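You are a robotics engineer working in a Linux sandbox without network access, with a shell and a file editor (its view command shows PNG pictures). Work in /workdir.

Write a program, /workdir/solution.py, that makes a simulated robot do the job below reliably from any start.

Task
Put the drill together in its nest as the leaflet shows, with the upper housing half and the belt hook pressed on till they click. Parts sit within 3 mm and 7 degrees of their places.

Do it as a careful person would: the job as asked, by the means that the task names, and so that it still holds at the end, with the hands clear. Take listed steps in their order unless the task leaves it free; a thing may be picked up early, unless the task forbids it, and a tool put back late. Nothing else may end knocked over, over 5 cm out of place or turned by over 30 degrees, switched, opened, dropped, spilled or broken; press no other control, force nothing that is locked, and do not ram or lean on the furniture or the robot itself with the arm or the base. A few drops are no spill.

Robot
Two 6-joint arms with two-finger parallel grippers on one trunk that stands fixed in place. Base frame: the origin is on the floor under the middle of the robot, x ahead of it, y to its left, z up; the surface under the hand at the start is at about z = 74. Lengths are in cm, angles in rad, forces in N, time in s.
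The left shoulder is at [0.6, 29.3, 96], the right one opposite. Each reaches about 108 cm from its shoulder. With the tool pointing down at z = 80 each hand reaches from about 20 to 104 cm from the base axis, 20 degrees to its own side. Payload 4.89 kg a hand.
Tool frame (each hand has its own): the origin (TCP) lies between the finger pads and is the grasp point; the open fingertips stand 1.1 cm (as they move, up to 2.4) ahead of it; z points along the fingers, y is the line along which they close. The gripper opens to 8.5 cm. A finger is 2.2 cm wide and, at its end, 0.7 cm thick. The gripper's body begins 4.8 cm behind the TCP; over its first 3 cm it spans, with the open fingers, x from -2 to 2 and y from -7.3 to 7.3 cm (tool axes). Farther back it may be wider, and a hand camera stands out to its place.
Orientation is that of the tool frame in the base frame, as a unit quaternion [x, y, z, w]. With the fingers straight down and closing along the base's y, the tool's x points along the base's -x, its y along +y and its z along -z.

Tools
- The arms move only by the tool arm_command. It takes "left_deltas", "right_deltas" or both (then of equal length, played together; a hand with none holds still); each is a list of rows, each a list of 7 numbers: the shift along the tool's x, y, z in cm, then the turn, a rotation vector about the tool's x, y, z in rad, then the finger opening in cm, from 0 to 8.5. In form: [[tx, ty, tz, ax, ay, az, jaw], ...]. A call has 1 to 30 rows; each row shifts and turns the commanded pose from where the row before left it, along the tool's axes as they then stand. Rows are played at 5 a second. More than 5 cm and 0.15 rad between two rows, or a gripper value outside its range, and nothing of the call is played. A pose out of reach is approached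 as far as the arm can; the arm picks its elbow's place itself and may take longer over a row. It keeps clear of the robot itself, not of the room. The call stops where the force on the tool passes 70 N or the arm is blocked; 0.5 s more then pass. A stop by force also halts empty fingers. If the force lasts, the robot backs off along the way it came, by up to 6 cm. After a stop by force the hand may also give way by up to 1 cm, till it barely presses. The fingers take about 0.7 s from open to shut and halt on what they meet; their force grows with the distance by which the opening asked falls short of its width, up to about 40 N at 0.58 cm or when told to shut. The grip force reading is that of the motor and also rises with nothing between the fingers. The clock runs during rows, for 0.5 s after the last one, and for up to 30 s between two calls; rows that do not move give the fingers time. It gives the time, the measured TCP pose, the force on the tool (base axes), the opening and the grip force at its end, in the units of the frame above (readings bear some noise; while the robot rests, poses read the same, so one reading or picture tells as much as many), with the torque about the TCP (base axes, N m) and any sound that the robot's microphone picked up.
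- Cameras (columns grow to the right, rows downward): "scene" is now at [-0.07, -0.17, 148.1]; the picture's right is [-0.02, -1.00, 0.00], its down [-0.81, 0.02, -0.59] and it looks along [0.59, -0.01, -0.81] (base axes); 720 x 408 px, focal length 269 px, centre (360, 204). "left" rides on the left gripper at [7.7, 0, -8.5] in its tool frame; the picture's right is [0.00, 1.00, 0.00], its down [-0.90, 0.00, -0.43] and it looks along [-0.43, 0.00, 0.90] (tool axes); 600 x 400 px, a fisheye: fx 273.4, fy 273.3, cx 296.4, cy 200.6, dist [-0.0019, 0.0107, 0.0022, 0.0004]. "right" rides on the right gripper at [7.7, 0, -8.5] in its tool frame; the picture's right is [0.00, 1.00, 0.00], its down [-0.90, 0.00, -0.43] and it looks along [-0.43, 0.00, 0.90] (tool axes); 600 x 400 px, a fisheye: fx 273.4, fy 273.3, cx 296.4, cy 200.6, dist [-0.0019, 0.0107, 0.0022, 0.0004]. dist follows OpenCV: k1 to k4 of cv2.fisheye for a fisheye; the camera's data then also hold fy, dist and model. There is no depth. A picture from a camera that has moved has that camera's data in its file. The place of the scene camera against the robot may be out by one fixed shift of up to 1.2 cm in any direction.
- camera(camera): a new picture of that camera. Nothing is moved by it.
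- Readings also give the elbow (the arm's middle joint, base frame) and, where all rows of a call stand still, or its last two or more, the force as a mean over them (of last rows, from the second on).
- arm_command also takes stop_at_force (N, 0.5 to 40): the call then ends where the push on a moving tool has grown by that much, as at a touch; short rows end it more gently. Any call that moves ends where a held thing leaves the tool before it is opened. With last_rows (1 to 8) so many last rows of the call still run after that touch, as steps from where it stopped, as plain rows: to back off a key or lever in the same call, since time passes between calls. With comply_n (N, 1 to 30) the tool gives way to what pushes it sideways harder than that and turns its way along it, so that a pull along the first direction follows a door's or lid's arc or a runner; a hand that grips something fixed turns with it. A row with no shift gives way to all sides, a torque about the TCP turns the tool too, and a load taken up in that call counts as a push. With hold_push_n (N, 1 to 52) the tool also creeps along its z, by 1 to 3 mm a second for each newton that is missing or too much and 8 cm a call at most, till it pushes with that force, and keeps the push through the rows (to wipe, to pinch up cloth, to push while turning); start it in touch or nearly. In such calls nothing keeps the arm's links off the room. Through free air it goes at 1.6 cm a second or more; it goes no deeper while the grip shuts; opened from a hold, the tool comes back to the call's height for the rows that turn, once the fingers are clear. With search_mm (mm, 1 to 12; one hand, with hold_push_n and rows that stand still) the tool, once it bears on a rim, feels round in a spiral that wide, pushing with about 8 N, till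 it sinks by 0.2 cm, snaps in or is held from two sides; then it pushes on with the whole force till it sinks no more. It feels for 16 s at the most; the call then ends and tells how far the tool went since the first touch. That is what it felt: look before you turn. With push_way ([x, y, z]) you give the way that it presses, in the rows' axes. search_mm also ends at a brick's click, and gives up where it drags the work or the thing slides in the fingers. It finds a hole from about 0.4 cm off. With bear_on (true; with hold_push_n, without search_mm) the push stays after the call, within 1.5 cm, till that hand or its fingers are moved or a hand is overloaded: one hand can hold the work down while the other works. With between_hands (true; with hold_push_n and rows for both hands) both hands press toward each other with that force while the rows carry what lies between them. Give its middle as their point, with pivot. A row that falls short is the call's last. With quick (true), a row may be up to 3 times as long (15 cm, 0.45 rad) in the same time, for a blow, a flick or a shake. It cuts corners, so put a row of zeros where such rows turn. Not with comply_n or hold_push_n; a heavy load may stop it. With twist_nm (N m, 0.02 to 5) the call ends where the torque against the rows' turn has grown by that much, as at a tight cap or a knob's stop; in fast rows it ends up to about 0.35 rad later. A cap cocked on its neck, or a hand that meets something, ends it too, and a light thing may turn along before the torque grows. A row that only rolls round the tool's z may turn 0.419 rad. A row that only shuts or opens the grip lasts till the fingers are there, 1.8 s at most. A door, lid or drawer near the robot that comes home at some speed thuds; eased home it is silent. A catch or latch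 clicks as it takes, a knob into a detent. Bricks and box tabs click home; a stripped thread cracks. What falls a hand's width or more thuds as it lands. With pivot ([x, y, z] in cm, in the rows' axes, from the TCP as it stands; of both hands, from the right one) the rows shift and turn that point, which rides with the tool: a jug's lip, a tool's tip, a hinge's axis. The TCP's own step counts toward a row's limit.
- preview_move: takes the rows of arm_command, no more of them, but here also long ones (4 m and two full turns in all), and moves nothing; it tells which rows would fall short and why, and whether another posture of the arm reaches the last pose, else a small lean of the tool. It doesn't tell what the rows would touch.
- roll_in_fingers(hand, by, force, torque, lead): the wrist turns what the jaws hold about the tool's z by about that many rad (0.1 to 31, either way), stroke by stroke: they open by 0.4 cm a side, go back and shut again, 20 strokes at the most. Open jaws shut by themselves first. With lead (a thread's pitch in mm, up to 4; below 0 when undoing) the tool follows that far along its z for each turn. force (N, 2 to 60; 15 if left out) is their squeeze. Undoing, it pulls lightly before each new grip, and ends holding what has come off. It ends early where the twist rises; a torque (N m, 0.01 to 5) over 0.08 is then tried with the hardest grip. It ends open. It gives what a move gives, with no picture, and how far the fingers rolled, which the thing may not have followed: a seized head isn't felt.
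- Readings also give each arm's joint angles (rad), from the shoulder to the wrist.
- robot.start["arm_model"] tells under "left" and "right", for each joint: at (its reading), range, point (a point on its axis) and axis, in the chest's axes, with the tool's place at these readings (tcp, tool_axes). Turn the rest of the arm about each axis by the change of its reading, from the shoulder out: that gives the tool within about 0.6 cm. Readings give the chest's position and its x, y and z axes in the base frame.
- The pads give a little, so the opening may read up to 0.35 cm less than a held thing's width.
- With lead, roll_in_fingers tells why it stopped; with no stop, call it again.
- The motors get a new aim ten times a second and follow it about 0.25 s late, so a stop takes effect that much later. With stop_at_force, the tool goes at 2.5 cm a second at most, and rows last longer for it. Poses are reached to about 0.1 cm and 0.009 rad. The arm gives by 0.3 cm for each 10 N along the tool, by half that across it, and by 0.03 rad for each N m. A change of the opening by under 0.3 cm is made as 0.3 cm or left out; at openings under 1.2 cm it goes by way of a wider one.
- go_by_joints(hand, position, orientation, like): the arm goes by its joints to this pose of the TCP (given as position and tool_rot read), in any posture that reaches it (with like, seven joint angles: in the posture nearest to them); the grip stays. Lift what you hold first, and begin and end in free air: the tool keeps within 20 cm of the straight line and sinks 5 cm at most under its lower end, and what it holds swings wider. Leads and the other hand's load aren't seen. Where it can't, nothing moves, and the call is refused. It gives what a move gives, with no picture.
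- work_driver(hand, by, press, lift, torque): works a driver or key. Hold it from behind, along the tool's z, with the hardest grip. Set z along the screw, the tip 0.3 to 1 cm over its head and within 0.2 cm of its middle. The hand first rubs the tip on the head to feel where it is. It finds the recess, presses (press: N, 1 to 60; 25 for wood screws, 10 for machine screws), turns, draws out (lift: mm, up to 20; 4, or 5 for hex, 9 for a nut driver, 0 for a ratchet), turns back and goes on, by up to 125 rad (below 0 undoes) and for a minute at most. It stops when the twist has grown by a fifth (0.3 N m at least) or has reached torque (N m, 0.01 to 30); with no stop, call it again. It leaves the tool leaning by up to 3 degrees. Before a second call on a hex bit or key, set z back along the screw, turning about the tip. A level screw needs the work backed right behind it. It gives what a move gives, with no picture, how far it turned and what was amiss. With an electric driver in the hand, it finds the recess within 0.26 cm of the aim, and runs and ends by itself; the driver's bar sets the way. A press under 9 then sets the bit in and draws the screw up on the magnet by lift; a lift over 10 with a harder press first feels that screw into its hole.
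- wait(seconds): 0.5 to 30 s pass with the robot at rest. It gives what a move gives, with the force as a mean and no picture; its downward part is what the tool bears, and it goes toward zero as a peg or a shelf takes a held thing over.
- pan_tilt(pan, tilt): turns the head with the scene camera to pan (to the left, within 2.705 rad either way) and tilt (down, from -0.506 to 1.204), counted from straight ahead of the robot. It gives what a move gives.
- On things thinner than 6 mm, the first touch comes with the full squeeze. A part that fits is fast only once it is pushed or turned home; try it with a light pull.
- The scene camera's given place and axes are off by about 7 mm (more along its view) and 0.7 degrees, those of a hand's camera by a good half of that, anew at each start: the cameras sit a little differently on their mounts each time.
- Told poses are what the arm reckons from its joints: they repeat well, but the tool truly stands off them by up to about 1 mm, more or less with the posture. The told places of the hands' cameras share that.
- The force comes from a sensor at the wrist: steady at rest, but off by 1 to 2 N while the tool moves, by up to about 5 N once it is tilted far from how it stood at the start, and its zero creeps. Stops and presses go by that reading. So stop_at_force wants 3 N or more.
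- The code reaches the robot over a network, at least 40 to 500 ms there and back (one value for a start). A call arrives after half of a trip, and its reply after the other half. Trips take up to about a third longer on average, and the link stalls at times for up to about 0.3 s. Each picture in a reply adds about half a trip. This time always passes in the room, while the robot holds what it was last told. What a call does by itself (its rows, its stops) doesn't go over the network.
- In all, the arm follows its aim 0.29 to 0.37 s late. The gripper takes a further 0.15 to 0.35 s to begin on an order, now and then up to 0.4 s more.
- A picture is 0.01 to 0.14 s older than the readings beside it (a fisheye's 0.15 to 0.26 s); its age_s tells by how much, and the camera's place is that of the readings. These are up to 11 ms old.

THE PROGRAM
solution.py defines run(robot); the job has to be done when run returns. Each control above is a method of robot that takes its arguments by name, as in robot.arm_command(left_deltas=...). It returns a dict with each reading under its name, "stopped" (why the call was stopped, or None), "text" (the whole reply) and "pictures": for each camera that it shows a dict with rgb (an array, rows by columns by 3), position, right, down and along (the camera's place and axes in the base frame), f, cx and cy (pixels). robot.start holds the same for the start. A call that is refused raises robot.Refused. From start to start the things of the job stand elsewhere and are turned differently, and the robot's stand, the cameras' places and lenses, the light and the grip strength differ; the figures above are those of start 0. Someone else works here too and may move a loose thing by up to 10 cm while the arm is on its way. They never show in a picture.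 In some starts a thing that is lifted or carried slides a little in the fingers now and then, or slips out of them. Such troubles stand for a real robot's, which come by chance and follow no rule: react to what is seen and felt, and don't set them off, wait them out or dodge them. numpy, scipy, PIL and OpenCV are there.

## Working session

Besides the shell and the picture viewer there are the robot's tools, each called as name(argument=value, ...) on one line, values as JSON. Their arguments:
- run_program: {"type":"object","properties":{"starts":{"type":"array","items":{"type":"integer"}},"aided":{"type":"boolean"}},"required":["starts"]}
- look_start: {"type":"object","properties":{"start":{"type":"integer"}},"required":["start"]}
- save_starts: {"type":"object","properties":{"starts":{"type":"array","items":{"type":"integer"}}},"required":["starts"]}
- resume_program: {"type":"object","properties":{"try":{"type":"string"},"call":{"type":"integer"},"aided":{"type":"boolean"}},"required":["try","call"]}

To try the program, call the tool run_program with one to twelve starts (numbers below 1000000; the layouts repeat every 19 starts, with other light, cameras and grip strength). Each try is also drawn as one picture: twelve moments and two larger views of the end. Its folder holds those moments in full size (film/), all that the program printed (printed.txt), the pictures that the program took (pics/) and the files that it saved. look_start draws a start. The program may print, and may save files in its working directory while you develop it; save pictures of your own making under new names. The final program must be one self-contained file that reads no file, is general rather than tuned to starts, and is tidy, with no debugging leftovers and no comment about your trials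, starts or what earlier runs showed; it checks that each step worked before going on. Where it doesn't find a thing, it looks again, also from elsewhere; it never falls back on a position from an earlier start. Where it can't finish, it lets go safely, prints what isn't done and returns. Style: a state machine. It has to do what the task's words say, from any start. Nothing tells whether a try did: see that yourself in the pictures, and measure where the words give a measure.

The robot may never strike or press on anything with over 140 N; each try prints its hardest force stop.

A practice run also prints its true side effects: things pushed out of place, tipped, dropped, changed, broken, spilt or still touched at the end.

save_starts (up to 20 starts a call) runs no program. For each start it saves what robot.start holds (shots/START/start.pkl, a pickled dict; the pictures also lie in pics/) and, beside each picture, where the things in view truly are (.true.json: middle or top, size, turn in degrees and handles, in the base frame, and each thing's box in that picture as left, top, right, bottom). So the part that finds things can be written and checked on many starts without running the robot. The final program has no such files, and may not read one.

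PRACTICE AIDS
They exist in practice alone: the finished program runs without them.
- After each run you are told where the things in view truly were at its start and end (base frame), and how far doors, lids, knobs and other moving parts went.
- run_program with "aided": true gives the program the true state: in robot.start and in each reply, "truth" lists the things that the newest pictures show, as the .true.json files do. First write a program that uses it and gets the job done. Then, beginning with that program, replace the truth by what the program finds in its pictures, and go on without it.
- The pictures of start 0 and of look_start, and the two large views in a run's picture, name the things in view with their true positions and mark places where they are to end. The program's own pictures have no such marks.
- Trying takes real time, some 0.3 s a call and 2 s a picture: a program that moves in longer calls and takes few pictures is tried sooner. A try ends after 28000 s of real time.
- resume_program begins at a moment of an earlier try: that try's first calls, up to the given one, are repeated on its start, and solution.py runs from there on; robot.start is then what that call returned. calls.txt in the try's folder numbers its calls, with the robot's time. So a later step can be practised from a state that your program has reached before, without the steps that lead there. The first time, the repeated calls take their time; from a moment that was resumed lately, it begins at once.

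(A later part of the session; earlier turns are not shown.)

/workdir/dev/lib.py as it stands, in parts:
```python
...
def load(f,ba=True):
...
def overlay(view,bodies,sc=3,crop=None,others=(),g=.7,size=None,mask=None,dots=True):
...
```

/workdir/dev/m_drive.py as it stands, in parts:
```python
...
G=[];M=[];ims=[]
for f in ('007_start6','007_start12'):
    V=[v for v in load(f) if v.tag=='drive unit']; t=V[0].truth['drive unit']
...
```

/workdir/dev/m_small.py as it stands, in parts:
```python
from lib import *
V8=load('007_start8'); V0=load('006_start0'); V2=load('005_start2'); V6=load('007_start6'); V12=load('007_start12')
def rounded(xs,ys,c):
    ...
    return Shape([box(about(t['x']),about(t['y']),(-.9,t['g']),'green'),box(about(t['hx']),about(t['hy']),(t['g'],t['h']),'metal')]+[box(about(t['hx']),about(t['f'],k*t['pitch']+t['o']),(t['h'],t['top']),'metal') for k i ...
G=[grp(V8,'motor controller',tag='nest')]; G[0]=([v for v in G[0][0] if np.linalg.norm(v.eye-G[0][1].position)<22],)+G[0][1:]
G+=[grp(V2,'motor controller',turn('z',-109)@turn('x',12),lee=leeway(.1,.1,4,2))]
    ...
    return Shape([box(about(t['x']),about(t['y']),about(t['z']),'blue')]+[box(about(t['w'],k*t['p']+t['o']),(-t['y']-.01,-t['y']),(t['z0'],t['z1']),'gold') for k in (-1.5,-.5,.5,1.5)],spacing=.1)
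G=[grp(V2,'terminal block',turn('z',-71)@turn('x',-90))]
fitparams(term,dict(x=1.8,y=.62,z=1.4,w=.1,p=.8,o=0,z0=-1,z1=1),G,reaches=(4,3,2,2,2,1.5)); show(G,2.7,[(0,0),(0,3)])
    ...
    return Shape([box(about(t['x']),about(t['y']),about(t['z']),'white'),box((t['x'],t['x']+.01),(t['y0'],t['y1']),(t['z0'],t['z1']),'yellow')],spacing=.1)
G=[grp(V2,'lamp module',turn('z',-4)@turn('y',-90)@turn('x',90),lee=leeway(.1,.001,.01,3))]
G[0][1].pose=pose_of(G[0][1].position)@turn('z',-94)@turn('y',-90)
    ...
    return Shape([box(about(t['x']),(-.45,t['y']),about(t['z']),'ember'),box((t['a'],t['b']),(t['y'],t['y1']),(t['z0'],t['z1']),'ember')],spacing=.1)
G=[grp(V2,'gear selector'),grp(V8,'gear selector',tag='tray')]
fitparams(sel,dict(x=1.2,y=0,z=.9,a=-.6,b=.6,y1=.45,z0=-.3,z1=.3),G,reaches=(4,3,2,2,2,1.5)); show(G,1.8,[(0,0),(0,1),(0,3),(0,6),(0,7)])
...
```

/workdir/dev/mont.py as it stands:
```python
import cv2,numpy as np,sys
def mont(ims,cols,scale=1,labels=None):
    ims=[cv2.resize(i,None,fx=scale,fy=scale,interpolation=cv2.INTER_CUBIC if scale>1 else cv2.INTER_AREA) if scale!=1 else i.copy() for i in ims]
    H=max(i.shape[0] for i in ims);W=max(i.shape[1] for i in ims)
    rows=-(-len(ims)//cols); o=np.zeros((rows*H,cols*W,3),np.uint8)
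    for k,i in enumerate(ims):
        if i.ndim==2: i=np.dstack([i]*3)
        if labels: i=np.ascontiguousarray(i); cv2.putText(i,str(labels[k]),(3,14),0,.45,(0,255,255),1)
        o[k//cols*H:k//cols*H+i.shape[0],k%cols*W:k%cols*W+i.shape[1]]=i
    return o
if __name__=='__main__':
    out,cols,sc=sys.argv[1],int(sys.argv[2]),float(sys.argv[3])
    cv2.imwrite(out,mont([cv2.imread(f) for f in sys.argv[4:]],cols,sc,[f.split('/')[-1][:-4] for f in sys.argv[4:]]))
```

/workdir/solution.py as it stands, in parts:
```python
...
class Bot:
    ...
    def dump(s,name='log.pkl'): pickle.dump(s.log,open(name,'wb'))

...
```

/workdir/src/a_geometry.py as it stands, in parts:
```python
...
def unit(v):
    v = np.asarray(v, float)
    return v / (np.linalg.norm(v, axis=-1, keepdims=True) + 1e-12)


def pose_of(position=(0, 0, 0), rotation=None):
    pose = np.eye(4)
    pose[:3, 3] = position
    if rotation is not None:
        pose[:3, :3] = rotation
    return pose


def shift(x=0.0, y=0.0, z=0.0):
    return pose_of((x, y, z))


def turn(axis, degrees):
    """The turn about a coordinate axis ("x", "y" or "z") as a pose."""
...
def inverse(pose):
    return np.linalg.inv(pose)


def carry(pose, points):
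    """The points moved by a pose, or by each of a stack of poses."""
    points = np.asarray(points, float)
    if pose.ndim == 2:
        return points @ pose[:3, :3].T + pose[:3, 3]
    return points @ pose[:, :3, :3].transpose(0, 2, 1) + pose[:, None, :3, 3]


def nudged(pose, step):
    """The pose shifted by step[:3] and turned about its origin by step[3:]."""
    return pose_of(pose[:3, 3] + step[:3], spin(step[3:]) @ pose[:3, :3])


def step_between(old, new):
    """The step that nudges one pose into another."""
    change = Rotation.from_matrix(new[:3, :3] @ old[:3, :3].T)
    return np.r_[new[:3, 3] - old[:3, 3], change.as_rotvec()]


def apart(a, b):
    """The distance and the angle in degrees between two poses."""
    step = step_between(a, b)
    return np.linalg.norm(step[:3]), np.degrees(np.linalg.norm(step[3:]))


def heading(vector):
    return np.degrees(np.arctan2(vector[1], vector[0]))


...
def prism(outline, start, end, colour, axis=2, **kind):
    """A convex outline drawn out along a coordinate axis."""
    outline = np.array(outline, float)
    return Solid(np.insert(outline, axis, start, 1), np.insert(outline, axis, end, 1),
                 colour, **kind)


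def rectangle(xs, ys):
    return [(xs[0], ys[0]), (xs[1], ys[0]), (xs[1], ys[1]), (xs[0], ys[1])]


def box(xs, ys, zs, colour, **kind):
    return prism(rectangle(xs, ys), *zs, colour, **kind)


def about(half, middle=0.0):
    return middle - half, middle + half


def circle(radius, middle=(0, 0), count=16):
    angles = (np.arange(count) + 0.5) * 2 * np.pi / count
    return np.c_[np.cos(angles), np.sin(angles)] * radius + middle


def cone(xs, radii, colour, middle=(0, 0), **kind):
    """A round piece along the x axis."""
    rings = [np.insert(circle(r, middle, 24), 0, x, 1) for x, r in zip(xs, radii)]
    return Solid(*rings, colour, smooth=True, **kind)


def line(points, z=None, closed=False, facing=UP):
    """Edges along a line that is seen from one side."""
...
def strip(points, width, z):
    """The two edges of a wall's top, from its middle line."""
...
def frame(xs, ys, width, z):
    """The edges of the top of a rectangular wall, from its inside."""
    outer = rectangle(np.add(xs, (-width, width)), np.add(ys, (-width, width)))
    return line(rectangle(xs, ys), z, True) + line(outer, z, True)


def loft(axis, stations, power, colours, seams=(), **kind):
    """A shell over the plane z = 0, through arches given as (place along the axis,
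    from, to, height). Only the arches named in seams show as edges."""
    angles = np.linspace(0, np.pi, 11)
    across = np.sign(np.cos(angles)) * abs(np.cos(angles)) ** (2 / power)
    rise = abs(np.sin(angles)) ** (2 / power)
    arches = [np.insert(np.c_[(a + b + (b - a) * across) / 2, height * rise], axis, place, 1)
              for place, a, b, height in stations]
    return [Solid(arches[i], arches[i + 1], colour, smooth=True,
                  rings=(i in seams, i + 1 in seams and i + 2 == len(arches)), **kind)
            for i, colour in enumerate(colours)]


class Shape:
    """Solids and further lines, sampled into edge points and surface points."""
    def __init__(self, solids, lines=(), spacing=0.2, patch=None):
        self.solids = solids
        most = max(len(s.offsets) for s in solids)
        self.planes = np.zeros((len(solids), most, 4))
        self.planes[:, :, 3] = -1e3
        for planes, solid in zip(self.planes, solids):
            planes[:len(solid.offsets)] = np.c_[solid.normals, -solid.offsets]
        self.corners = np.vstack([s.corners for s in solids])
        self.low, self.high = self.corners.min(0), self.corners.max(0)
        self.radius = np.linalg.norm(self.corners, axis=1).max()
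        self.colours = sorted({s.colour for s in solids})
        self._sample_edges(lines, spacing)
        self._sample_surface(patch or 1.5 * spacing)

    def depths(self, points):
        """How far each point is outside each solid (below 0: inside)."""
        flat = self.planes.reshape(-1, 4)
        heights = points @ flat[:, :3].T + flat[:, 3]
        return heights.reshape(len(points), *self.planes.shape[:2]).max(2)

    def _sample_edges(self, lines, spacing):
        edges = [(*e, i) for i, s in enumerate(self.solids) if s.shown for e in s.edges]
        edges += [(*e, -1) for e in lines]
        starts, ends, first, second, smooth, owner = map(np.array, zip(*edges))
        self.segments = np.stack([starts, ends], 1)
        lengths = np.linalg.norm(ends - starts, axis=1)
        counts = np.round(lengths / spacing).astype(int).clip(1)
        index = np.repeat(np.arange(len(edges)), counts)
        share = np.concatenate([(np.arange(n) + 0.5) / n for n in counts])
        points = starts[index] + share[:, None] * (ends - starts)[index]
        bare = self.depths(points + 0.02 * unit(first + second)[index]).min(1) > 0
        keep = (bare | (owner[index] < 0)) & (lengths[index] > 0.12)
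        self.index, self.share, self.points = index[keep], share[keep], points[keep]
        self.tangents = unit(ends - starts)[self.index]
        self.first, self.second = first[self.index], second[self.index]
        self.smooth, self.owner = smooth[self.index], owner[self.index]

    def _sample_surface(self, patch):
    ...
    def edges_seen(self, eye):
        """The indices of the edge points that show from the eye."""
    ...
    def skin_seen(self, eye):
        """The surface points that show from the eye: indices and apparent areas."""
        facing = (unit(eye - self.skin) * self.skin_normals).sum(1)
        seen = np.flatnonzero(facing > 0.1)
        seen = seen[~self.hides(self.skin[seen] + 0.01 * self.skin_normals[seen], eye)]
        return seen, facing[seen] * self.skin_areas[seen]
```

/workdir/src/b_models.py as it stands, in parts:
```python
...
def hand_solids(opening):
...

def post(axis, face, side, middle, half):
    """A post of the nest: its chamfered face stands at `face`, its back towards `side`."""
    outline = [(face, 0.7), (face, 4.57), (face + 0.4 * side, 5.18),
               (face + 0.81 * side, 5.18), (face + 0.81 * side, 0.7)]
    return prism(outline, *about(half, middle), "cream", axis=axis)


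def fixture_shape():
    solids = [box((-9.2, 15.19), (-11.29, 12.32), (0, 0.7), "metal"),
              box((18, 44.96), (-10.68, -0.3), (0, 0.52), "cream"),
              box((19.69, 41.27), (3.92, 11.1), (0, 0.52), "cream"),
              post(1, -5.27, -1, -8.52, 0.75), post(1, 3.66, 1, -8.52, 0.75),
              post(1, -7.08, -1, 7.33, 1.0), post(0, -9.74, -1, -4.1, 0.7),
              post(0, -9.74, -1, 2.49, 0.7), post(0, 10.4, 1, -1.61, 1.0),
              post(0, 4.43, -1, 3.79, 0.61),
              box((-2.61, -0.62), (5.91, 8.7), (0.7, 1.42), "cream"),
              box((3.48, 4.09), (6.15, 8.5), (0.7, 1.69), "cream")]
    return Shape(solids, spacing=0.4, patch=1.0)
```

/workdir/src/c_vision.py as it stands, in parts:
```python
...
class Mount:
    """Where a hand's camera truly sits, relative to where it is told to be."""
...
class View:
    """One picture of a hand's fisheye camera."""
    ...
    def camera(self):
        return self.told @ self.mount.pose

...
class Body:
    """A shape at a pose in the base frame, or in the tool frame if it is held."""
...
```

```bash
cd /workdir
python - <<'E'
s=open('/workdir/src/b_models.py').read()
s=s[:s.index('def fixture_shape')]
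s+='''def walls(xs, ys, top, width=0.22):
    """The four walls of a pocket on the tray, from its inside."""
    wide = np.add(xs, (-width, width))
    sides = [(wide, (ys[0] - width, ys[0])), (wide, (ys[1], ys[1] + width)),
             ((wide[0], xs[0]), ys), ((xs[1], wide[1]), ys)]
    return [box(*side, (0.5, top), "cream") for side in sides]


def saddle(xs, middle, radius, axis_height, floor):
    """A half ring on a block, which bears the drive unit."""
    angles = np.radians(np.linspace(-172, -8, 6))
    ring = np.c_[np.cos(angles), np.sin(angles)]
    inner, outer = (ring * r + (middle, axis_height) for r in (radius, radius + 0.8))
    pieces = [prism([inner[i], inner[i + 1], outer[i + 1], outer[i]], *xs, "cream", axis=0)
              for i in range(5)]
    return pieces + [box(xs, about(2.25, middle), (floor, axis_height - radius), "cream")]


def fixture_shape():
    """The nest, the tray and the cradle, which are bolted down together."""
    plates = [((-9.2, 15.19), (-11.29, 12.32), 0.7, "plate"),
              ((18, 44.96), (-10.68, -0.3), 0.52, "cream"),
              ((19.69, 41.27), (3.92, 11.1), 0.52, "cream")]
    solids = [box(xs, ys, (0, top), colour) for xs, ys, top, colour in plates]
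    solids += [box(about(0.35, x), about(0.35, y), (top, top + 0.25), "metal", shown=False)
               for xs, ys, top, _ in plates
               for x, y in rectangle(np.add(xs, (0.8, -0.8)), np.add(ys, (0.8, -0.8)))]
    solids += [post(1, -5.27, -1, -8.52, 0.75), post(1, 3.66, 1, -8.52, 0.75),
               post(1, -7.08, -1, 7.33, 1.0), post(0, -9.74, -1, -4.1, 0.7),
               post(0, -9.74, -1, 2.49, 0.7), post(0, 10.4, 1, -1.61, 1.0),
               post(0, 4.43, -1, 3.79, 0.61),
               box((-2.61, -0.62), (5.91, 8.7), (0.7, 1.42), "cream"),
               box((3.48, 4.09), (6.15, 8.5), (0.7, 1.69), "cream"),
               box((-22.61, -20.62), (5.91, 8.7), (0, 0.62), "cream"),
               box(about(0.93, 41.47), about(0.63, -7.95), (0.5, 1.9), "cream")]
    solids += saddle((9.8, 11), 7.33, 2.15, 4.8, 0.7)
    solids += saddle((22.3, 23.3), 7.5, 1.95, 3.6, 0.5) + saddle((36.2, 37.2), 7.5, 2.15, 3.6, 0.5)
    for xs, ys in [((20.85, 23.15), (-4.95, -2.0)), ((30.4, 32.62), (-5.5, -1.87)),
                   ((38.05, 41.92), (-3.78, -2.22)), ((26.35, 27.7), (-9.1, -7.45)),
                   ((34.18, 36.82), (-8.62, -7.92))]:
        solids += walls(xs, ys, 1.0)
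    return Shape(solids, spacing=0.5, patch=1.0)


BARREL = [(-6.2, 5.15, 8.6, 2.0), (-5.8, 4.27, 9.45, 2.52), (-4.58, 3.95, 9.74, 3.11),
          (-2, 3.86, 9.85, 3.3), (2, 3.9, 9.8, 3.2), (4.5, 4.06, 9.66, 2.95),
          (5.7, 4.24, 9.46, 2.75), (6.2, 4.46, 9.22, 2.42)]
HANDLE = [(4.2, -2.9, 2.45, 2.63), (2.85, -2.47, 1.5, 2.18), (-0.4, -3.2, 1, 2.3),
          (-3.3, -3.77, 0.22, 2.16), (-5.1, -3.96, 0.22, 2.21), (-6.5, -4.1, 1, 2.82)]
FOOT = [(-6.2, -4.05, 1.7, 2.8), (-7.05, -4.2, 3.6, 3.45), (-8.1, -4.35, 4.41, 4.0),
        (-10.14, -4.35, 4.41, 4.0)]


def lower_half_shape():
    """The open half. Its inside counts as filled up to the rims of the pockets."""
    solids = []
    for axis, stations, power in ((0, BARREL, 2.6), (1, HANDLE, 2.55), (1, FOOT, 6.2)):
        below = [(place, a, b, 0.4 - height) for place, a, b, height in stations]
        solids += loft(axis, below, power, ["orange"] * (len(below) - 1), base=-0.4, shown=False)
    rims = [[(-6.11, 8.56), (-5.71, 9.32), (-4.6, 9.6), (-2, 9.71), (0.4, 9.72)],
            [(3.2, 9.58), (4.5, 9.52), (5.7, 9.33), (6.15, 9.11)],
            [(6.15, 4.57), (5.7, 4.37), (4.5, 4.2), (0.45, 4)],
            [(-2, 3.99), (-4.51, 4.08), (-5.72, 4.38), (-6.12, 5.09)],
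            [(-2.67, 3.85), (-2.33, 2.84), (-3.3, -1.41), (-3.63, -3.3), (-3.96, -6.4),
             (-4.21, -8.11), (-4.23, -10), (-2.35, -10.02)],
            [(2.1, 3.9), (1.36, 2.84)],
            [(1.08, 1.45), (0.86, -0.39), (0.08, -3.3), (0.08, -5.12), (0.86, -6.51)],
            [(3.54, -7.16), (4.27, -8.12), (4.28, -10), (2.4, -10.01)]]
    pockets = [((-1.92, 0.34), (0.21, 3.07)), ((-2.71, -0.56), (-4.55, -0.97)),
               ((-2.45, 1.3), (-9.5, -8.01)), ((2.29, 3.54), (-9.23, -7.67)),
               ((0.6, 3.09), (9.38, 9.89))]
    lines = [e for rim in rims for e in strip(rim, 0.29, 0)]
    lines += [e for xs, ys in pockets for e in frame(xs, ys, 0.15, -0.38)]
    for pin in ((-3.87, 4.58), (-1.78, -5.65), (-3.36, -8.74)):
        solids.append(prism(circle(0.25, pin, 6), -0.4, 0.5, "orange", shown=False))
        lines += line(circle(0.39, pin, 8), 0, True)
    return Shape(solids, lines, spacing=0.25, patch=0.7)


def upper_half_shape():
    solids = loft(0, BARREL, 2.6, ["dark"] * 2 + ["orange"] * 5, seams=(2, 7))
    solids += loft(1, HANDLE, 2.55, ["orange"] + ["dark"] * 3 + ["orange"], seams=(1, 4))
    solids += loft(1, FOOT, 6.2, ["orange"] * 3, seams=(3,))
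    solids.append(box((-0.33, 0.54), (-9.31, -8.5), (3.9, 4.55), "orange"))
    stripe = [(2.85, -1.21, 0.2, 2.11), (-0.4, -1.88, -0.36, 2.3), (-3.3, -2.51, -1.05, 2.14),
              (-5.1, -2.62, -1.12, 2.1)]
    solids += loft(1, [(y, a, b, 0.2) for y, a, b, _ in stripe], 9, ["orange"] * 3, base=2.1, shown=False)
    lines = line([(a, y, z) for y, a, _, z in stripe]) + line([(b, y, z) for y, _, b, z in stripe])
    lines += line(rectangle((-0.88, 2.11), (6.53, 7.41)), 3.28, True)
    lines += line(circle(0.24, (-1.77, -5.64), 6), 2.43, True)
    lines += line(circle(0.24, (-3.38, -8.76), 6), 3.9, True)
    for x in -3.95 + 0.54 * np.arange(4):
        lines += strip([(x, 5.95), (x, 7.8)], 0.22, 3.21)
    return Shape(solids, lines, spacing=0.25, patch=0.7)


def drive_shape():
    pieces = [(-9.6, 1.8, 1.8, "black"), (-8.94, 1.8, 1.8, "metal"), (-7.37, 1.8, 1.8, "metal"),
              (-5.64, 1.8, 1.8, "metal"), (-5.3, 2.25, 2.25, "black"), (-2.78, 2.25, 2.25, "metal"),
              (-1.82, 2.25, 2.25, "black"), (-0.85, 1.79, 1.79, "metal"), (0.97, 2.52, 2.28, "black"),
              (3.3, 2.1, 2.07, "black"), (7.78, 1.6, 0.55, "metal")]
    ends = [piece[0] for piece in pieces[1:]] + [8.95]
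    return Shape([cone((x, end), (first, last), colour)
                  for (x, first, last, colour), end in zip(pieces, ends)], spacing=0.4, patch=0.8)


def trigger_shape():
    button = [(1.45, -0.9), (1.96, -0.9), (2.2, -0.66), (2.2, 1.05), (1.96, 1.29), (1.45, 1.29),
              (1.21, 1.05), (1.21, -0.66)]
    return Shape([box((-2.25, -0.22), about(1.32), about(0.93), "black"),
                  box((-1.96, -0.53), (-1.01, 0.4), (0.93, 0.96), "metal"),
                  box((-0.22, 1.21), (0.19, 0.84), about(0.15), "metal"),
                  prism(button, -0.45, 0.45, "red", smooth=True)], spacing=0.15)


def controller_shape():
    fins = [box(about(0.98), about(0.06, 0.52 * i), (0.1, 0.9), "metal") for i in range(-3, 4)]
    return Shape([box(about(0.98), about(1.7), (-0.9, -0.2), "green"),
                  box(about(0.98), about(1.62), (-0.2, 0.1), "metal")] + fins, spacing=0.2)


def terminal_shape():
    strips = [box(about(0.1, 0.8 * i), (-0.64, -0.63), about(1.0), "gold") for i in (-1.5, -0.5, 0.5, 1.5)]
    return Shape([box(about(1.77), about(0.63), about(1.37), "blue")] + strips, spacing=0.2)


def lamp_shape():
    return Shape([box(about(0.52), about(0.67), about(0.93), "white"),
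                  box((0.52, 0.53), about(0.3), about(0.3), "yellow")], spacing=0.12)


def selector_shape():
    return Shape([box(about(1.17), (-0.45, 0), about(0.87), "ember"),
                  box(about(0.57), (0, 0.45), about(0.3), "ember")], spacing=0.15)


def bar_shape():
    return Shape([box(about(0.52), about(0.32), about(2.77), "green"),
                  box(about(0.73), about(0.45), about(0.55), "green")], spacing=0.2)


def hook_shape():
    strap = [(-1.38, 0.56), (0.47, 0.56), (1.67, -0.56), (2.07, -0.56), (2.86, 0.08)]
    return Shape([box(about(0.84), (-2.86, -1.38), (-0.7, 0.6), "black")]
                 + [prism([a, b, (b[0], b[1] - 0.1), (a[0], a[1] - 0.1)], -0.71, 0.71, "metal", axis=0)
                    for a, b in zip(strap, strap[1:])], spacing=0.15)
'''
open('/workdir/src/b_models.py','w').write(s)
s=open('/workdir/src/a_geometry.py').read()
s=s.replace("def loft(axis, stations, power, colours, seams=(), **kind):","def loft(axis, stations, power, colours, seams=(), base=0.0, **kind):")
s=s.replace("A shell over the plane z = 0,","A shell over the plane z = base,").replace("height * rise], axis, place, 1)","base + height * rise], axis, place, 1)")
open('/workdir/src/a_geometry.py','w').write(s)
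E
cat > dev/t1.py <<'E'
from lib import *
import time
for f in (fixture_shape,lower_half_shape,upper_half_shape,drive_shape,trigger_shape,controller_shape,terminal_shape,lamp_shape,selector_shape,bar_shape,hook_shape):
    t=time.time(); s=f(); t1=time.time()-t; t=time.time(); e=s.edges_seen(np.array([5,3,15.])); k=s.skin_seen(np.array([5,3,15.]))[0]
    print(f.__name__,s.planes.shape,len(s.points),len(s.skin),len(e),len(k),round(t1,2),round((time.time()-t)*1000,1))
ims=[]
V2=load('005_start2');V6=load('007_start6');V12=load('007_start12');V8=load('007_start8')
for V,n,idx in ((V2,'terminal block',(0,3,7)),(V6,'terminal block',range(4)),(V12,'terminal block',range(4)),(V6,'lamp module',range(4)),(V2,'motor controller',(0,2,4,6,7)),(V6,'gear selector',range(4))):
    vs=[v for v in V if v.tag==n]; t=vs[0].truth[n]
    for i in idx:
        e=carry(inverse(pose_of(t['centre'])@turn('z',t['yaw'])),vs[i].eye)
        im=overlay(vs[i],[],crop=(t['centre'],2.6 if n[0] in 'tm' else 1.8),size=300); cv2.putText(im,'%d %d %d'%tuple(e),(3,14),0,.5,(0,0,255),1); ims.append(im)
cv2.imwrite('v/a.png',mont(ims,6))
E
python dev/t1.py
```

```text
fixture_shape (64, 7, 4) 2130 2745 1464 1186 0.12 43.4
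lower_half_shape (18, 13, 4) 802 1014 801 390 0.05 4.9
upper_half_shape (19, 13, 4) 1677 1116 521 505 0.04 6.2
drive_shape (11, 26, 4) 1560 657 274 243 0.05 2.3
trigger_shape (4, 10, 4) 374 791 258 355 0.01 0.8
controller_shape (9, 6, 4) 508 640 373 278 0.01 1.2
terminal_shape (5, 6, 4) 240 462 114 192 0.01 0.6
lamp_shape (2, 6, 4) 164 353 128 175 0.0 0.4
selector_shape (2, 6, 4) 160 271 116 120 0.0 0.3
bar_shape (2, 6, 4) 188 228 124 102 0.0 0.3
hook_shape (5, 6, 4) 378 577 265 255 0.01 1.1
```

View /workdir/v/a.png

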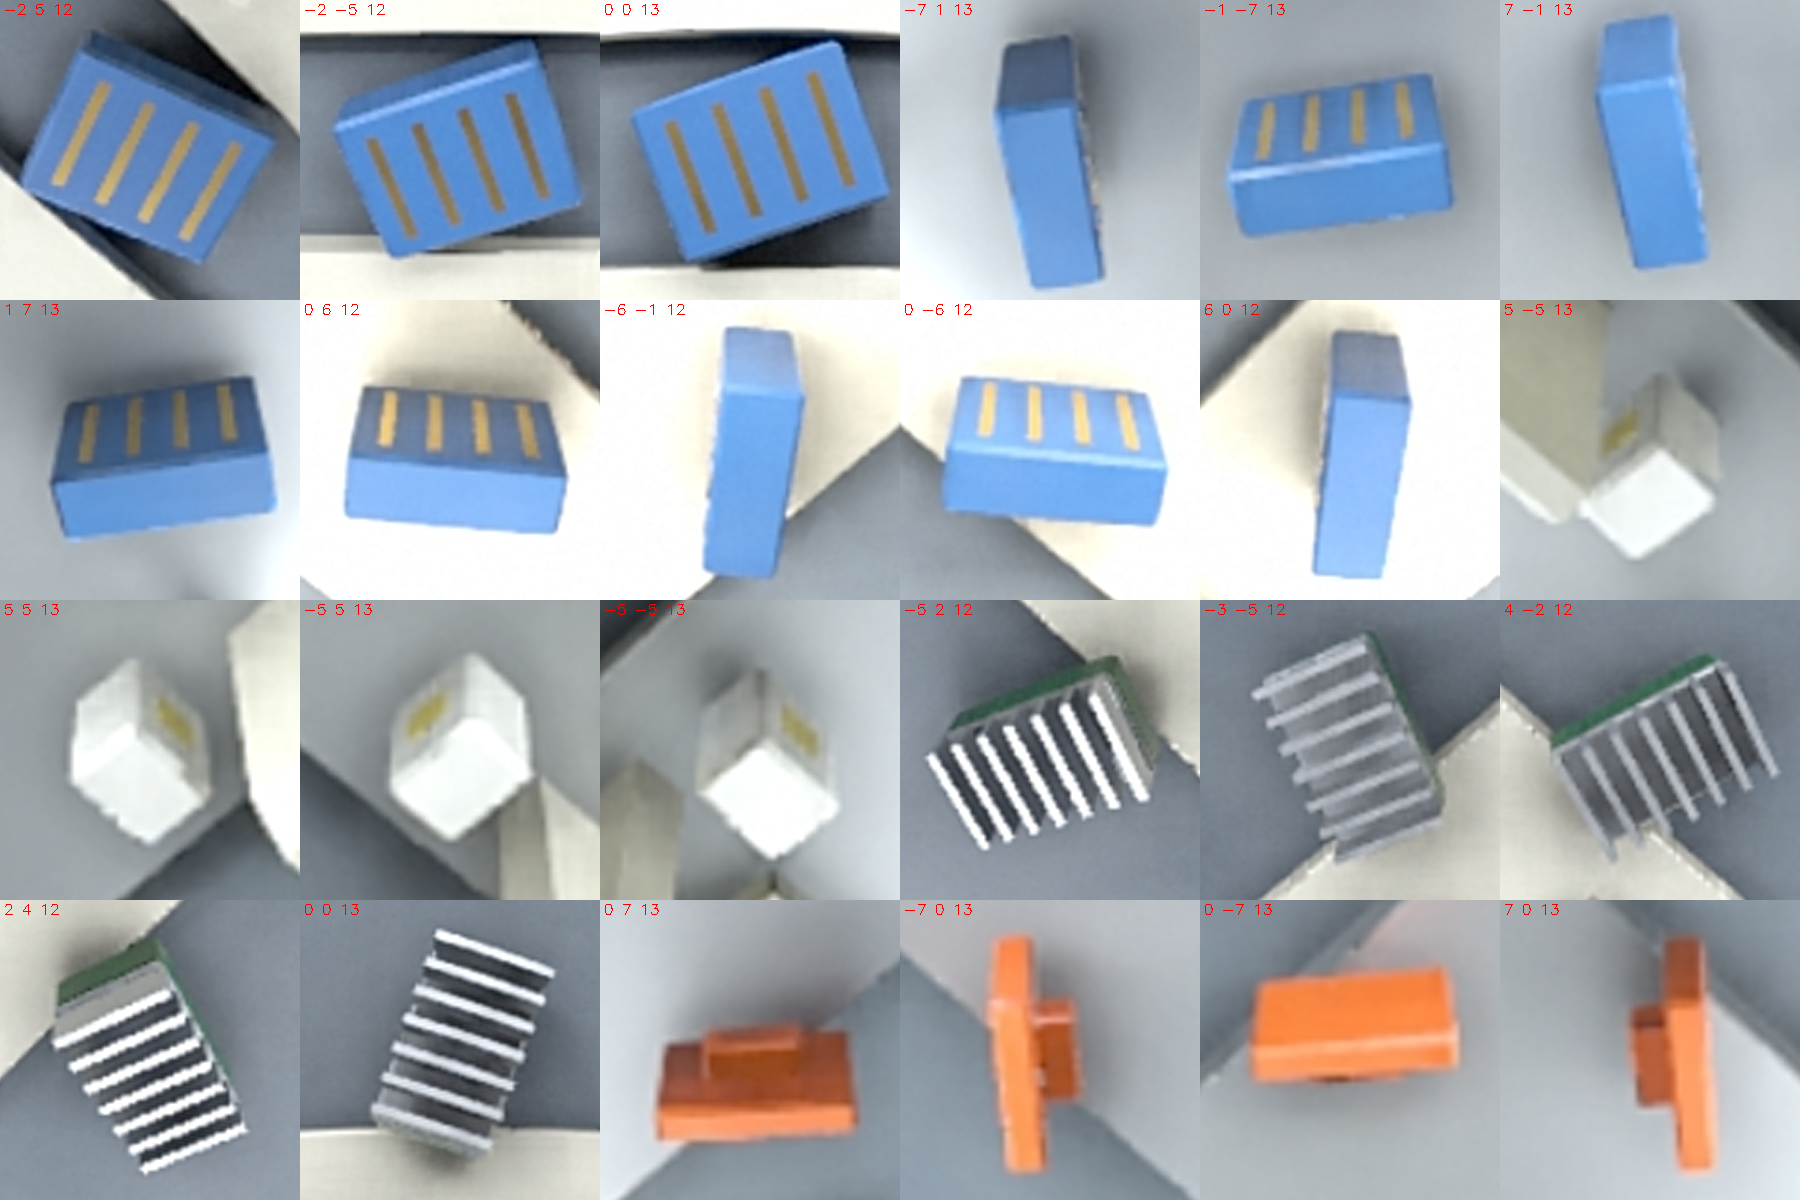

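```bash
cd /workdir
python - <<'E'
s=open('/workdir/src/b_models.py').read()
s=s.replace("""    strips = [box(about(0.1, 0.8 * i), (-0.64, -0.63), about(1.0), "gold") for i in (-1.5, -0.5, 0.5, 1.5)]
""","""    strips = [box(about(0.1, x), about(0.64), about(1.0), "gold") for x in (-1.2, -0.4, 0.4, 1.2)]
""")
s=s.replace("""box((0.52, 0.53), about(0.3), about(0.3), "yellow")""","""box(about(0.53), about(0.3), about(0.3), "yellow")""")
s=s.replace('''def post(''','''@functools.lru_cache(maxsize=None)
def hand_shape(opening):
    """The gripper with its camera and wrist, for keeping clear of things."""
    bulk = [prism(circle(4.2, count=8), -30, -9.5, "black"),
            box((3, 9.8), about(1.5), (-11.8, -8.2), "black"),
            box((-5.6, -3), about(1.8), (-12, -8.4), "black")]
    return Shape(hand_solids(opening) + bulk, spacing=0.5, patch=2.5)


def leaflet_shape():
    return Shape([prism([(-9.65, 0), (9.65, 0), (3.8, 26.5)], -21, 21, "white", axis=0)],
                 spacing=1.0, patch=2.0)


def post(''')
open('/workdir/src/b_models.py','w').write(s)
s=open('/workdir/src/a_geometry.py').read()
s=s.replace("""        self._sample_surface(patch or 1.5 * spacing)
""","""        self._sample_surface(patch or 1.5 * spacing)
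        self.probes = np.vstack([self.corners, self.points, self.skin])
""")
s=s.replace('''    def _sample_edges(''','''    def gap_to(self, points, most):
        """How near the nearest of the points is, up to `most`."""
        near = points[((points > self.low - most) & (points < self.high + most)).all(1)]
        return min(self.depths(near).min(), most) if len(near) else most

    def _sample_edges(''')
s=s.replace('''def heading(''','''def between(a, b, count):
    """Evenly spaced poses from a to b, without a."""
    step = step_between(a, b)
    return [nudged(a, step * (i + 1) / count) for i in range(count)]


def heading(''')
open('/workdir/src/a_geometry.py','w').write(s)
E
cat > src/e_arms.py <<'E'
# ----------------------------------------------------------------------------
# The arms: reach, clearance and moves.
# ----------------------------------------------------------------------------

TABLE = 74.0
CRUISE = TABLE + 7.5    # Nothing that lies or stands loose on the table is higher.
DOWN = pose_of(rotation=np.diag([-1.0, 1.0, -1.0]))
OPEN = 8.5


class Setback(Exception):
    """Something did not go as planned."""


def gap(a, b, most):
    """The clearance between two bodies, up to `most`."""
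    if np.linalg.norm(a.position - b.position) > a.shape.radius + b.shape.radius + most:
        return most
    relative = inverse(b.pose) @ a.pose
    most = b.shape.gap_to(carry(relative, a.shape.probes), most)
    return a.shape.gap_to(carry(inverse(relative), b.shape.probes), most)


def clearance(body, obstacles, most):
    """The clearance of a body from the table and the obstacles, up to `most`."""
    least = min(most, carry(body.pose, body.shape.corners)[:, 2].min() - TABLE)
    for obstacle in obstacles:
        if least <= 0:
            break
        least = gap(body, obstacle, least)
    return least


def hand_at(pose, opening):
    return Body(hand_shape(round(opening, 1)), pose)


class Posture:
    """How an arm stands for a pose of its tool, with the elbow up."""

    UPPER, FORE, WRIST, TOOL, OFFSET = 42.5, 39.2, 10.0, 24.2, 13.4

    def __init__(self, side, pose):
        base = np.array([6.0, 42.0 * side, 96.0])
        wrist = pose[:3, 3] - self.TOOL * pose[:3, 2]
        distance = max(np.linalg.norm((wrist - base)[:2]), self.OFFSET)
        self.pan = heading(wrist - base) + side * np.degrees(np.arcsin(self.OFFSET / distance))
        outward, across = turn("z", self.pan)[:3, :2].T
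        link = unit(np.cross(pose[:3, 2], across))
        knuckle = wrist - self.WRIST * link
        span = np.hypot((knuckle - base) @ outward, knuckle[2] - base[2])
        cos = (span ** 2 - self.UPPER ** 2 - self.FORE ** 2) / (2 * self.UPPER * self.FORE)
        self.bend = np.degrees(np.arccos(np.clip(cos, -1, 1)))
        self.roll = np.degrees(np.arctan2(-link @ pose[:3, 1], -link @ pose[:3, 0]))
        self.joints = np.array([wrist, knuckle, knuckle + side * 12.7 * across])
        self.possible = distance > 28 and 16 < self.bend < 150 and abs(self.roll) < 168


class Arm:
    """One arm with its gripper and camera. Poses are those that the camera tells."""

    def __init__(self, robot, name, readings):
        self.robot, self.name, self.readings = robot, name, readings
        self.side = 1 if name == "left" else -1
        self.mount = Mount()
        self.offset = np.zeros(6)
        self.jaw = OPEN
        self.load = None

    def reading(self, key):
        return np.array(self.readings[f"{self.name}_{key}"], float)

    def told_pose(self):
        return pose_of(self.reading("position"),
                       Rotation.from_quat(self.reading("tool_rot")).as_matrix())

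    @property
    def pose(self):
        return nudged(self.told_pose(), self.offset)

    @property
    def width(self):
        return float(np.clip(self.reading("grip_width"), 0, OPEN))

    @property
    def force(self):
        return self.reading("ft_force")

    def view_of(self, picture):
        view = View(picture, self.mount, self.width)
        self.offset = step_between(self.told_pose(), view.tool)
        return view

    def look(self):
        return self.view_of(self.robot.camera(camera=self.name)["pictures"][self.name])

    def posture(self, pose):
        return Posture(self.side, pose)

    def play(self, rows, **options):
        """Play rows of shift and turn; tells why they were stopped, if they were."""
        rows = [[float(v) for v in row] + [float(self.jaw)] for row in rows]
        for first in range(0, len(rows), 30):
            reply = self.robot.arm_command(**{f"{self.name}_deltas": rows[first:first + 30]}, **options)
            self.readings.update(reply)
            if reply["stopped"]:
                return reply["stopped"]
        return None

    def move(self, *waypoints, stride=4.5, rest=2, **options):
        """Go straight from waypoint to waypoint."""
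        rows, here = [], self.pose
        for waypoint in waypoints:
            distance, angle = apart(here, waypoint)
            for pose in between(here, waypoint, int(max(distance / stride, angle / 8)) + 1):
                rows.append(step_between(np.eye(4), inverse(here) @ pose))
                here = pose
        return self.play(rows + [np.zeros(6)] * rest, **options)

    def settle(self, target):
        """Take out what is left of the way to a target close by."""
        for _ in range(3):
            distance, angle = apart(self.pose, target)
            if distance < 0.025 and angle < 0.2:
                return
            self.move(target)

    def set_jaw(self, opening):
        self.jaw = float(np.clip(opening, 0, OPEN))
        self.play([np.zeros(6)] * 4)

    def bodies_at(self, pose):
        """The hand and its load at a pose of the tool."""
        bodies = [hand_at(pose, max(self.width, self.jaw))]
        return bodies + ([Body(self.load.shape, pose @ self.load.pose)] if self.load else [])

    def can_be_at(self, pose, obstacles, margin):
        posture = self.posture(pose)
        return (posture.possible
                and all(o.shape.gap_to(carry(inverse(o.pose), posture.joints), 8) >= 8 for o in obstacles)
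                and all(clearance(b, obstacles, margin) >= margin for b in self.bodies_at(pose)))

    def lift_needed(self, pose, floor):
        """How far a pose has to rise for hand and load to be above a height."""
        lowest = min(carry(b.pose, b.shape.corners)[:, 2].min() for b in self.bodies_at(pose))
        return max(0.0, floor - lowest)

    def routes(self, start, target):
        """Ways to a target, the shortest first: up, across and down again."""
        for floor in (CRUISE, CRUISE + 5, CRUISE + 11, CRUISE + 21):
            first, last = (shift(z=self.lift_needed(p, floor)) @ p for p in (start, target))
            middle = shift(*(first[:3, 3] + last[:3, 3]) / 2)
            halves = sum(self.posture(p).roll for p in (first, last)) / 2
            across = [[]]
            for back in (0, 12):
                place = shift(x=-back) @ middle @ DOWN
                place = place @ turn("z", halves - self.posture(place).roll)
                across.append([shift(z=self.lift_needed(place, floor)) @ place])
            for via in across:
                yield [first, *via, last, target]

    def route_to(self, target, obstacles):
        start = self.pose
        for route in self.routes(start, target):
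            poses = [route[0]]
            for a, b in zip(route[:-2], route[1:-1]):
                distance, angle = apart(a, b)
                poses += between(a, b, int(max(distance / 2.5, angle / 12)) + 1)
            rolls = [self.posture(p).roll for p in poses]
            if abs(np.diff(rolls)).max() < 60 and all(self.can_be_at(p, obstacles, 0.8) for p in poses[1:]):
                return route
        return None

    def travel(self, target, obstacles):
        route = self.route_to(target, obstacles)
        if route is None:
            raise Setback(f"the {self.name} arm has no free way")
        stopped = self.move(*route)
        if stopped or apart(self.pose, target)[0] > 1.0:
            raise Setback(f"the {self.name} arm did not arrive: {stopped}")
E
cat > dev/build.py <<'E'
import sys,glob
src=''.join(open(f).read().rstrip('\n')+'\n\n\n' for f in sorted(glob.glob('/workdir/src/*.py')))
for extra in sys.argv[1:]: src+=open(extra).read()+'\n\n'
open('/workdir/solution.py','w').write(src.rstrip('\n')+'\n')
compile(src,'solution.py','exec')
E
cat > dev/e6.py <<'E'
import pickle
def run(robot):
    R=dict(robot.start); arms={n:Arm(robot,n,R) for n in('left','right')}; log=[]; T={}
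    def note(a,r,tag):
        for t in r.get('truth') or []: T[t['name']]=t
        a.view_of(r['pictures'][a.name]); log.append(dict(tag=tag,hand=a.name,pic=r['pictures'][a.name],truth=list(T.values()),w=a.width))
    def snap(a,tag): note(a,robot.camera(camera=a.name),tag)
    for a in arms.values(): note(a,robot.start,'start')
    def tool(x,y,z,yaw): return shift(x,y,z)@turn('z',yaw)@DOWN
    def park(a): a.travel(tool(35,58*a.side,103,0),obs)
    obs=[]; L,Rt=arms['left'],arms['right']; worst=[]
    park(L)
    for x,y,yaw in ((46,-48,-25),(76,-48,15),(72,-15,55),(46,-14,0)): Rt.travel(tool(x,y,103,yaw),obs); snap(Rt,'survey')
    park(Rt)
    for x,y,yaw in ((46,44,25),(76,44,-15),(72,10,-55),(46,10,0)): L.travel(tool(x,y,103,yaw),obs); snap(L,'survey')
    t=T['leaflet']; obs.append(Body(leaflet_shape(),shift(*t['centre'][:2],74)@turn('z',t['yaw']))); print(t)
    names=sorted([n for n in T if n!='leaflet'],key=lambda n:-T[n]['centre'][1]); cur=L
    for n in names:
        c=T[n]['centre']; a=L if c[1]>2 else Rt
        if a is not cur: park(cur); cur=a
        z=82.8 if 'hous' not in n and 'drive' not in n else 88
        pan=a.posture(tool(c[0],c[1],z,0)).pan
        for yaw in (-55,55):
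            for back in (0,3,6,9):
                p=tool(c[0],c[1],z,pan+yaw); p=shift(*(turn('z',pan)[:3,0]*-back))@p
                if a.can_be_at(p,obs,1.5): break
            try: a.travel(p,obs)
            except Setback as e: print(n,e); continue
            worst.append(apart(a.pose,p)); snap(a,n)
    print(np.round(np.percentile(worst,[50,90,100],axis=0),2).tolist(),len(T))
    pickle.dump(log,open('log.pkl','wb'))
E
cat > dev/e7.py <<'E'
def run(robot):
    np.set_printoptions(precision=3,suppress=True,linewidth=160)
    R=dict(robot.start); a=Arm(robot,'right',R)
    def tool(x,y,z,yaw): return shift(x,y,z)@turn('z',yaw)@DOWN
    def err(p): s=step_between(p,a.pose); return np.r_[s[:3],np.degrees(s[3:])]
    for p in (tool(50,-60,90,0),tool(75,-55,86,100),tool(88,-55,86,-150),tool(45,-60,86,150)@turn('y',45)):
        a.travel(p,[]); P=a.posture(p); print('travel',err(p),round(P.bend),round(P.roll),np.degrees(a.reading('joint angles')).round())
        for i in range(3): a.move(p); print('  again',err(p))
        a.play([np.zeros(6)]*2); print('  still',err(p),a.force)
        q=shift(.05,0,0)@p; a.move(q); print('  small',err(q))
        q=shift(.05,0,-3)@p; a.move(q,stride=.5); print('  down',err(q))
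    print(R['text'])
    print(robot.preview_move(right_deltas=[[0,0,-5,0,0,0,8.5]]))
    print(robot.preview_move(right_deltas=[[0,0,-150,0,0,0,8.5]]))
    for w in (3,1,0,1.8): a.set_jaw(w); print(w,a.width,a.reading('grasp_force'),R['time_s'])
E
python dev/build.py dev/e7.py
```

```text
(no output)
```

run_program(starts=[0], aided=true)

```text
start 0: the program crashed; ended at 41 s after 22 calls; force stops 0; side effects: none; picture: runs/008_start0/film.png
truly, at the start (base frame, cm): lower housing half middle [59.4, 13.0, 76.3], turned -90.0 degrees; drive unit middle [49.8, -16.3, 77.2], turned -21.0 degrees; speed trigger middle [62.7, -53.9, 74.9], turned -33.0 degrees; motor controller middle [43.0, -45.5, 74.9], turned 87.0 degrees; terminal block middle [45.0, -37.9, 75.4], turned -113.0 degrees; lamp module middle [65.2, -15.5, 75.7], turned 62.0 degrees; gear selector middle [62.1, -34.9, 74.9], turned -101.0 degrees; reversing bar middle [51.5, -48.5, 77.4], turned -90.0 degrees; upper housing half middle [57.6, 33.5, 76.3], turned -169.0 degrees; belt hook middle [43.9, 22.6, 74.7], turned -178.0 degrees
truly, at the end (base frame, cm): lower housing half middle [59.4, 13.0, 76.3], turned -90.0 degrees; drive unit middle [49.8, -16.3, 77.2], turned -21.0 degrees; speed trigger middle [62.7, -53.9, 74.9], turned -33.0 degrees; motor controller middle [43.0, -45.5, 74.9], turned 87.0 degrees; terminal block middle [45.0, -37.9, 75.4], turned -113.0 degrees; lamp module middle [65.2, -15.5, 75.7], turned 62.0 degrees; gear selector middle [62.1, -34.9, 74.9], turned -101.0 degrees; reversing bar middle [51.5, -48.5, 77.4], turned -90.0 degrees; upper housing half middle [57.6, 33.5, 76.3], turned -169.0 degrees; belt hook middle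 [43.9, 22.6, 74.7], turned -178.0 degrees; leaflet middle [89.7, -16.1, 87.3], turned -94.0 degrees
travel [0.   0.01 0.01 0.   0.   0.  ] 122 39 [-39.   6.   0. 122. 128.  90. -39.]
  again [0.01 0.01 0.01 0.   0.   0.  ]
  again [0.01 0.01 0.01 0.   0.   0.  ]
  again [0.01 0.01 0.01 0.   0.   0.  ]
  still [0.01 0.01 0.01 0.   0.   0.  ] [-0.3  0.1  0.3]
  small [-0.04  0.01  0.01  0.    0.    0.  ]
  down [ 0.02 -0.03  0.02  0.    0.    0.  ]
travel [ 0.03   0.    -0.07  -0.147 -0.176 -0.022] 84 122 [ -22.   36.    0.   85.  121.   90. -122.]
  again [ 0.05  -0.02   0.03  -0.19   0.309 -0.022]
  again [-0.08  -0.01   0.02   0.351 -0.295 -0.022]
  again [ 0.03   0.02  -0.07  -0.19   0.309 -0.022]
  still [ 0.03   0.01  -0.07  -0.19   0.309 -0.022] [ 0.1 -0.5  0.7]
  small [-0.02   0.01   0.04  -0.147 -0.176 -0.022]
  down [-0.01  -0.02   0.03   0.351 -0.295 -0.022]
travel [-0.01   0.02  -0.01   0.243  0.421  0.269] 52 -132 [-18.  54.   0.  52. 105.  90. 132.]
  again [-0.02   0.04   0.    -0.362  0.022 -0.344]
  again [ 0.02  -0.04   0.01   0.14  -0.081  0.269]
  again [ 0.02   0.03   0.01   0.14  -0.081 -0.344]
  still [ 0.02   0.03   0.01   0.14  -0.081 -0.344] [-0.7 -0.7  0. ]
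  small [-0.03  -0.03   0.02  -0.362  0.022  0.128]
  down [ 0.07   0.02   0.01   0.14  -0.081  0.269]
Traceback (most recent call last):
  File "solution.py", line 891, in run
    a.travel(p,[]); P=a.posture(p); print('travel',err(p),round(P.bend),round(P.roll),np.degrees(a.reading('joint angles')).round())
    ~~~~~~~~^^^^^^
  File "solution.py", line 879, in travel
    raise Setback(f"the {self.name} arm has no free way")
<run_path>.Setback: the right arm has no free way
```

```bash
cd /workdir; cat > dev/e7.py <<'E'
def run(robot):
    np.set_printoptions(precision=2,suppress=True,linewidth=160)
    R=dict(robot.start); a=Arm(robot,'right',R)
    def tool(x,y,z,yaw): return shift(x,y,z)@turn('z',yaw)@DOWN
    a.travel(tool(55,-60,90,0),[])
    def series(name,row,n,k):
        p=a.pose; out=[]
        for i in range(n):
            a.play([row]+[np.zeros(6)]); s=step_between(np.eye(4),inverse(p)@a.pose); out.append(s[k] if k<3 else s[k]*100)
        print(name,np.array(out),s[:3],s[3:]*100)
    e=np.eye(6)
    series('x .02',e[0]*.02,9,0); series('x .07',e[0]*.07,4,0); series('x .13',e[0]*.13,4,0); series('x .23',e[0]*.23,4,0); series('x -.37',e[0]*-.37,3,0)
    series('x .03 with z .5',e[0]*.03+e[2]*.5,5,0)
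    series('rx .2',e[3]*.002,8,3); series('rx 1.3',e[3]*.013,4,3); series('rx 2.3',e[3]*-.023,4,3); series('rz .3',e[5]*.003,6,5)
    print(R['text'])
    print(robot.preview_move(right_deltas=[[0,0,-5,0,0,0,8.5]]))
    print(robot.preview_move(right_deltas=[[0,0,-150,0,0,0,8.5]]))
    for w in (3,1,0,1.8): a.set_jaw(w); print(w,a.width,a.reading('grasp_force'),R['time_s'])
    p=robot.camera(camera='right')['pictures']['right']; print({k:(np.asarray(v).tolist()) for k,v in p.items() if k!='rgb'})
E
python dev/build.py dev/e7.py
```

```text
(no output)
```

run_program(starts=[0], aided=true)

```text
start 0: the program ran to its end; ended at 66 s after 59 calls; force stops 0; side effects: none; picture: runs/009_start0/film.png
truly, at the start (base frame, cm): lower housing half middle [59.4, 13.0, 76.3], turned -90.0 degrees; drive unit middle [49.8, -16.3, 77.2], turned -21.0 degrees; speed trigger middle [62.7, -53.9, 74.9], turned -33.0 degrees; motor controller middle [43.0, -45.5, 74.9], turned 87.0 degrees; terminal block middle [45.0, -37.9, 75.4], turned -113.0 degrees; lamp module middle [65.2, -15.5, 75.7], turned 62.0 degrees; gear selector middle [62.1, -34.9, 74.9], turned -101.0 degrees; reversing bar middle [51.5, -48.5, 77.4], turned -90.0 degrees; upper housing half middle [57.6, 33.5, 76.3], turned -169.0 degrees; belt hook middle [43.9, 22.6, 74.7], turned -178.0 degrees
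truly, at the end (base frame, cm): lower housing half middle [59.4, 13.0, 76.3], turned -90.0 degrees; drive unit middle [49.8, -16.3, 77.2], turned -21.0 degrees; speed trigger middle [62.7, -53.9, 74.9], turned -33.0 degrees; motor controller middle [43.0, -45.5, 74.9], turned 87.0 degrees; terminal block middle [45.0, -37.9, 75.4], turned -113.0 degrees; lamp module middle [65.2, -15.5, 75.7], turned 62.0 degrees; gear selector middle [62.1, -34.9, 74.9], turned -101.0 degrees; reversing bar middle [51.5, -48.5, 77.4], turned -90.0 degrees; upper housing half middle [57.6, 33.5, 76.3], turned -169.0 degrees; belt hook middle [43.9, 22.6, 74.7], turned -178.0 degrees
'centre': [51.5, -48.5, 77.4], 'size': [1.5, 0.9, 5.6], 'yaw': -90.0, 'tilt': 0, 'foot_top_z': [74.6, 80.2]}, {'name': 'upper housing half', 'centre': [57.6, 33.5, 76.3], 'size': [12.4, 20.0, 4.6], 'yaw': -169.0, 'tilt': 0, 'foot_top_z': [74.0, 78.7]}, {'name': 'belt hook', 'centre': [43.9, 22.6, 74.7], 'size': [1.7, 5.7, 1.4], 'yaw': -178.0, 'tilt': 0, 'foot_top_z': [74.0, 75.4]}], 'pictures': {}}
{'stopped': None, 'text': 'right hand would fall short: row 1 (row 1: joint 3 at its end (1 is at the shoulder); short by 94.7 cm and 0.0 rad; no clear posture reaches the last pose from here)', 'right hand would fall short': 'row 1 (row 1: joint 3 at its end (1 is at the shoulder); short by 94.7 cm and 0.0 rad; no clear posture reaches the last pose from here)', 'truth': [{'name': 'lower housing half', 'centre': [59.4, 13.0, 76.3], 'size': [12.4, 20.2, 4.5], 'yaw': -90.0, 'tilt': 0, 'foot_top_z': [74.0, 78.5]}, {'name': 'drive unit', 'centre': [49.8, -16.3, 77.2], 'size': [19.4, 5.1, 5.1], 'yaw': -21.0, 'tilt': 12, 'foot_top_z': [73.3, 81.0]}, {'name': 'speed trigger', 'centre': [62.7, -53.9, 74.9], 'size': [4.5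, 2.7, 1.9], 'yaw': -33.0, 'tilt': 0, 'foot_top_z': [74.0, 75.9]}, {'name': 'motor controller', 'centre': [43.0, -45.5, 74.9], 'size': [2.0, 3.4, 1.8], 'yaw': 87.0, 'tilt': 0, 'foot_top_z': [74.0, 75.8]}, {'name': 'terminal block', 'centre': [45.0, -37.9, 75.4], 'size': [3.6, 1.3, 2.8], 'yaw': -113.0, 'tilt': 0, 'foot_top_z': [74.0, 76.8]}, {'name': 'lamp module', 'centre': [65.2, -15.5, 75.7], 'size': [1.1, 1.4, 1.9], 'yaw': 62.0, 'tilt': 0, 'foot_top_z': [74.8, 76.7]}, {'name': 'gear selector', 'centre': [62.1, -34.9, 74.9], 'size': [2.4, 0.9, 1.8], 'yaw': -101.0, 'tilt': 0, 'foot_top_z': [74.0, 75.8]}, {'name': 'reversing bar', 'centre': [51.5, -48.5, 77.4], 'size': [1.5, 0.9, 5.6], 'yaw': -90.0, 'tilt': 0, 'foot_top_z': [74.6, 80.2]}, {'name': 'upper housing half', 'centre': [57.6, 33.5, 76.3], 'size': [12.4, 20.0, 4.6], 'yaw': -169.0, 'tilt': 0, 'foot_top_z': [74.0, 78.7]}, {'name': 'belt hook', 'centre': [43.9, 22.6, 74.7], 'size': [1.7, 5.7, 1.4], 'yaw': -178.0, 'tilt': 0, 'foot_top_z': [74.0, 75.4]}], 'pictures': {}}
3 2.99 0.1 59.9
1 1.0 0.1 61.8
0 0.0 30.6 63.7
1.8 1.8 0.1 65.7
{'position': [46.52, -59.97, 96.02], 'right': [0.0164, 0.9996, 0.0223], 'down': [0.9022, -0.0245, 0.4306], 'along': [0.431, 0.013, -0.9023], 'f': 273.4, 'cx': 296.4, 'cy': 200.6, 'fy': 273.3, 'dist': [-0.0019, 0.0107, 0.0022, 0.0004], 'model': 'fisheye', 'age_s': 0.195}
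```

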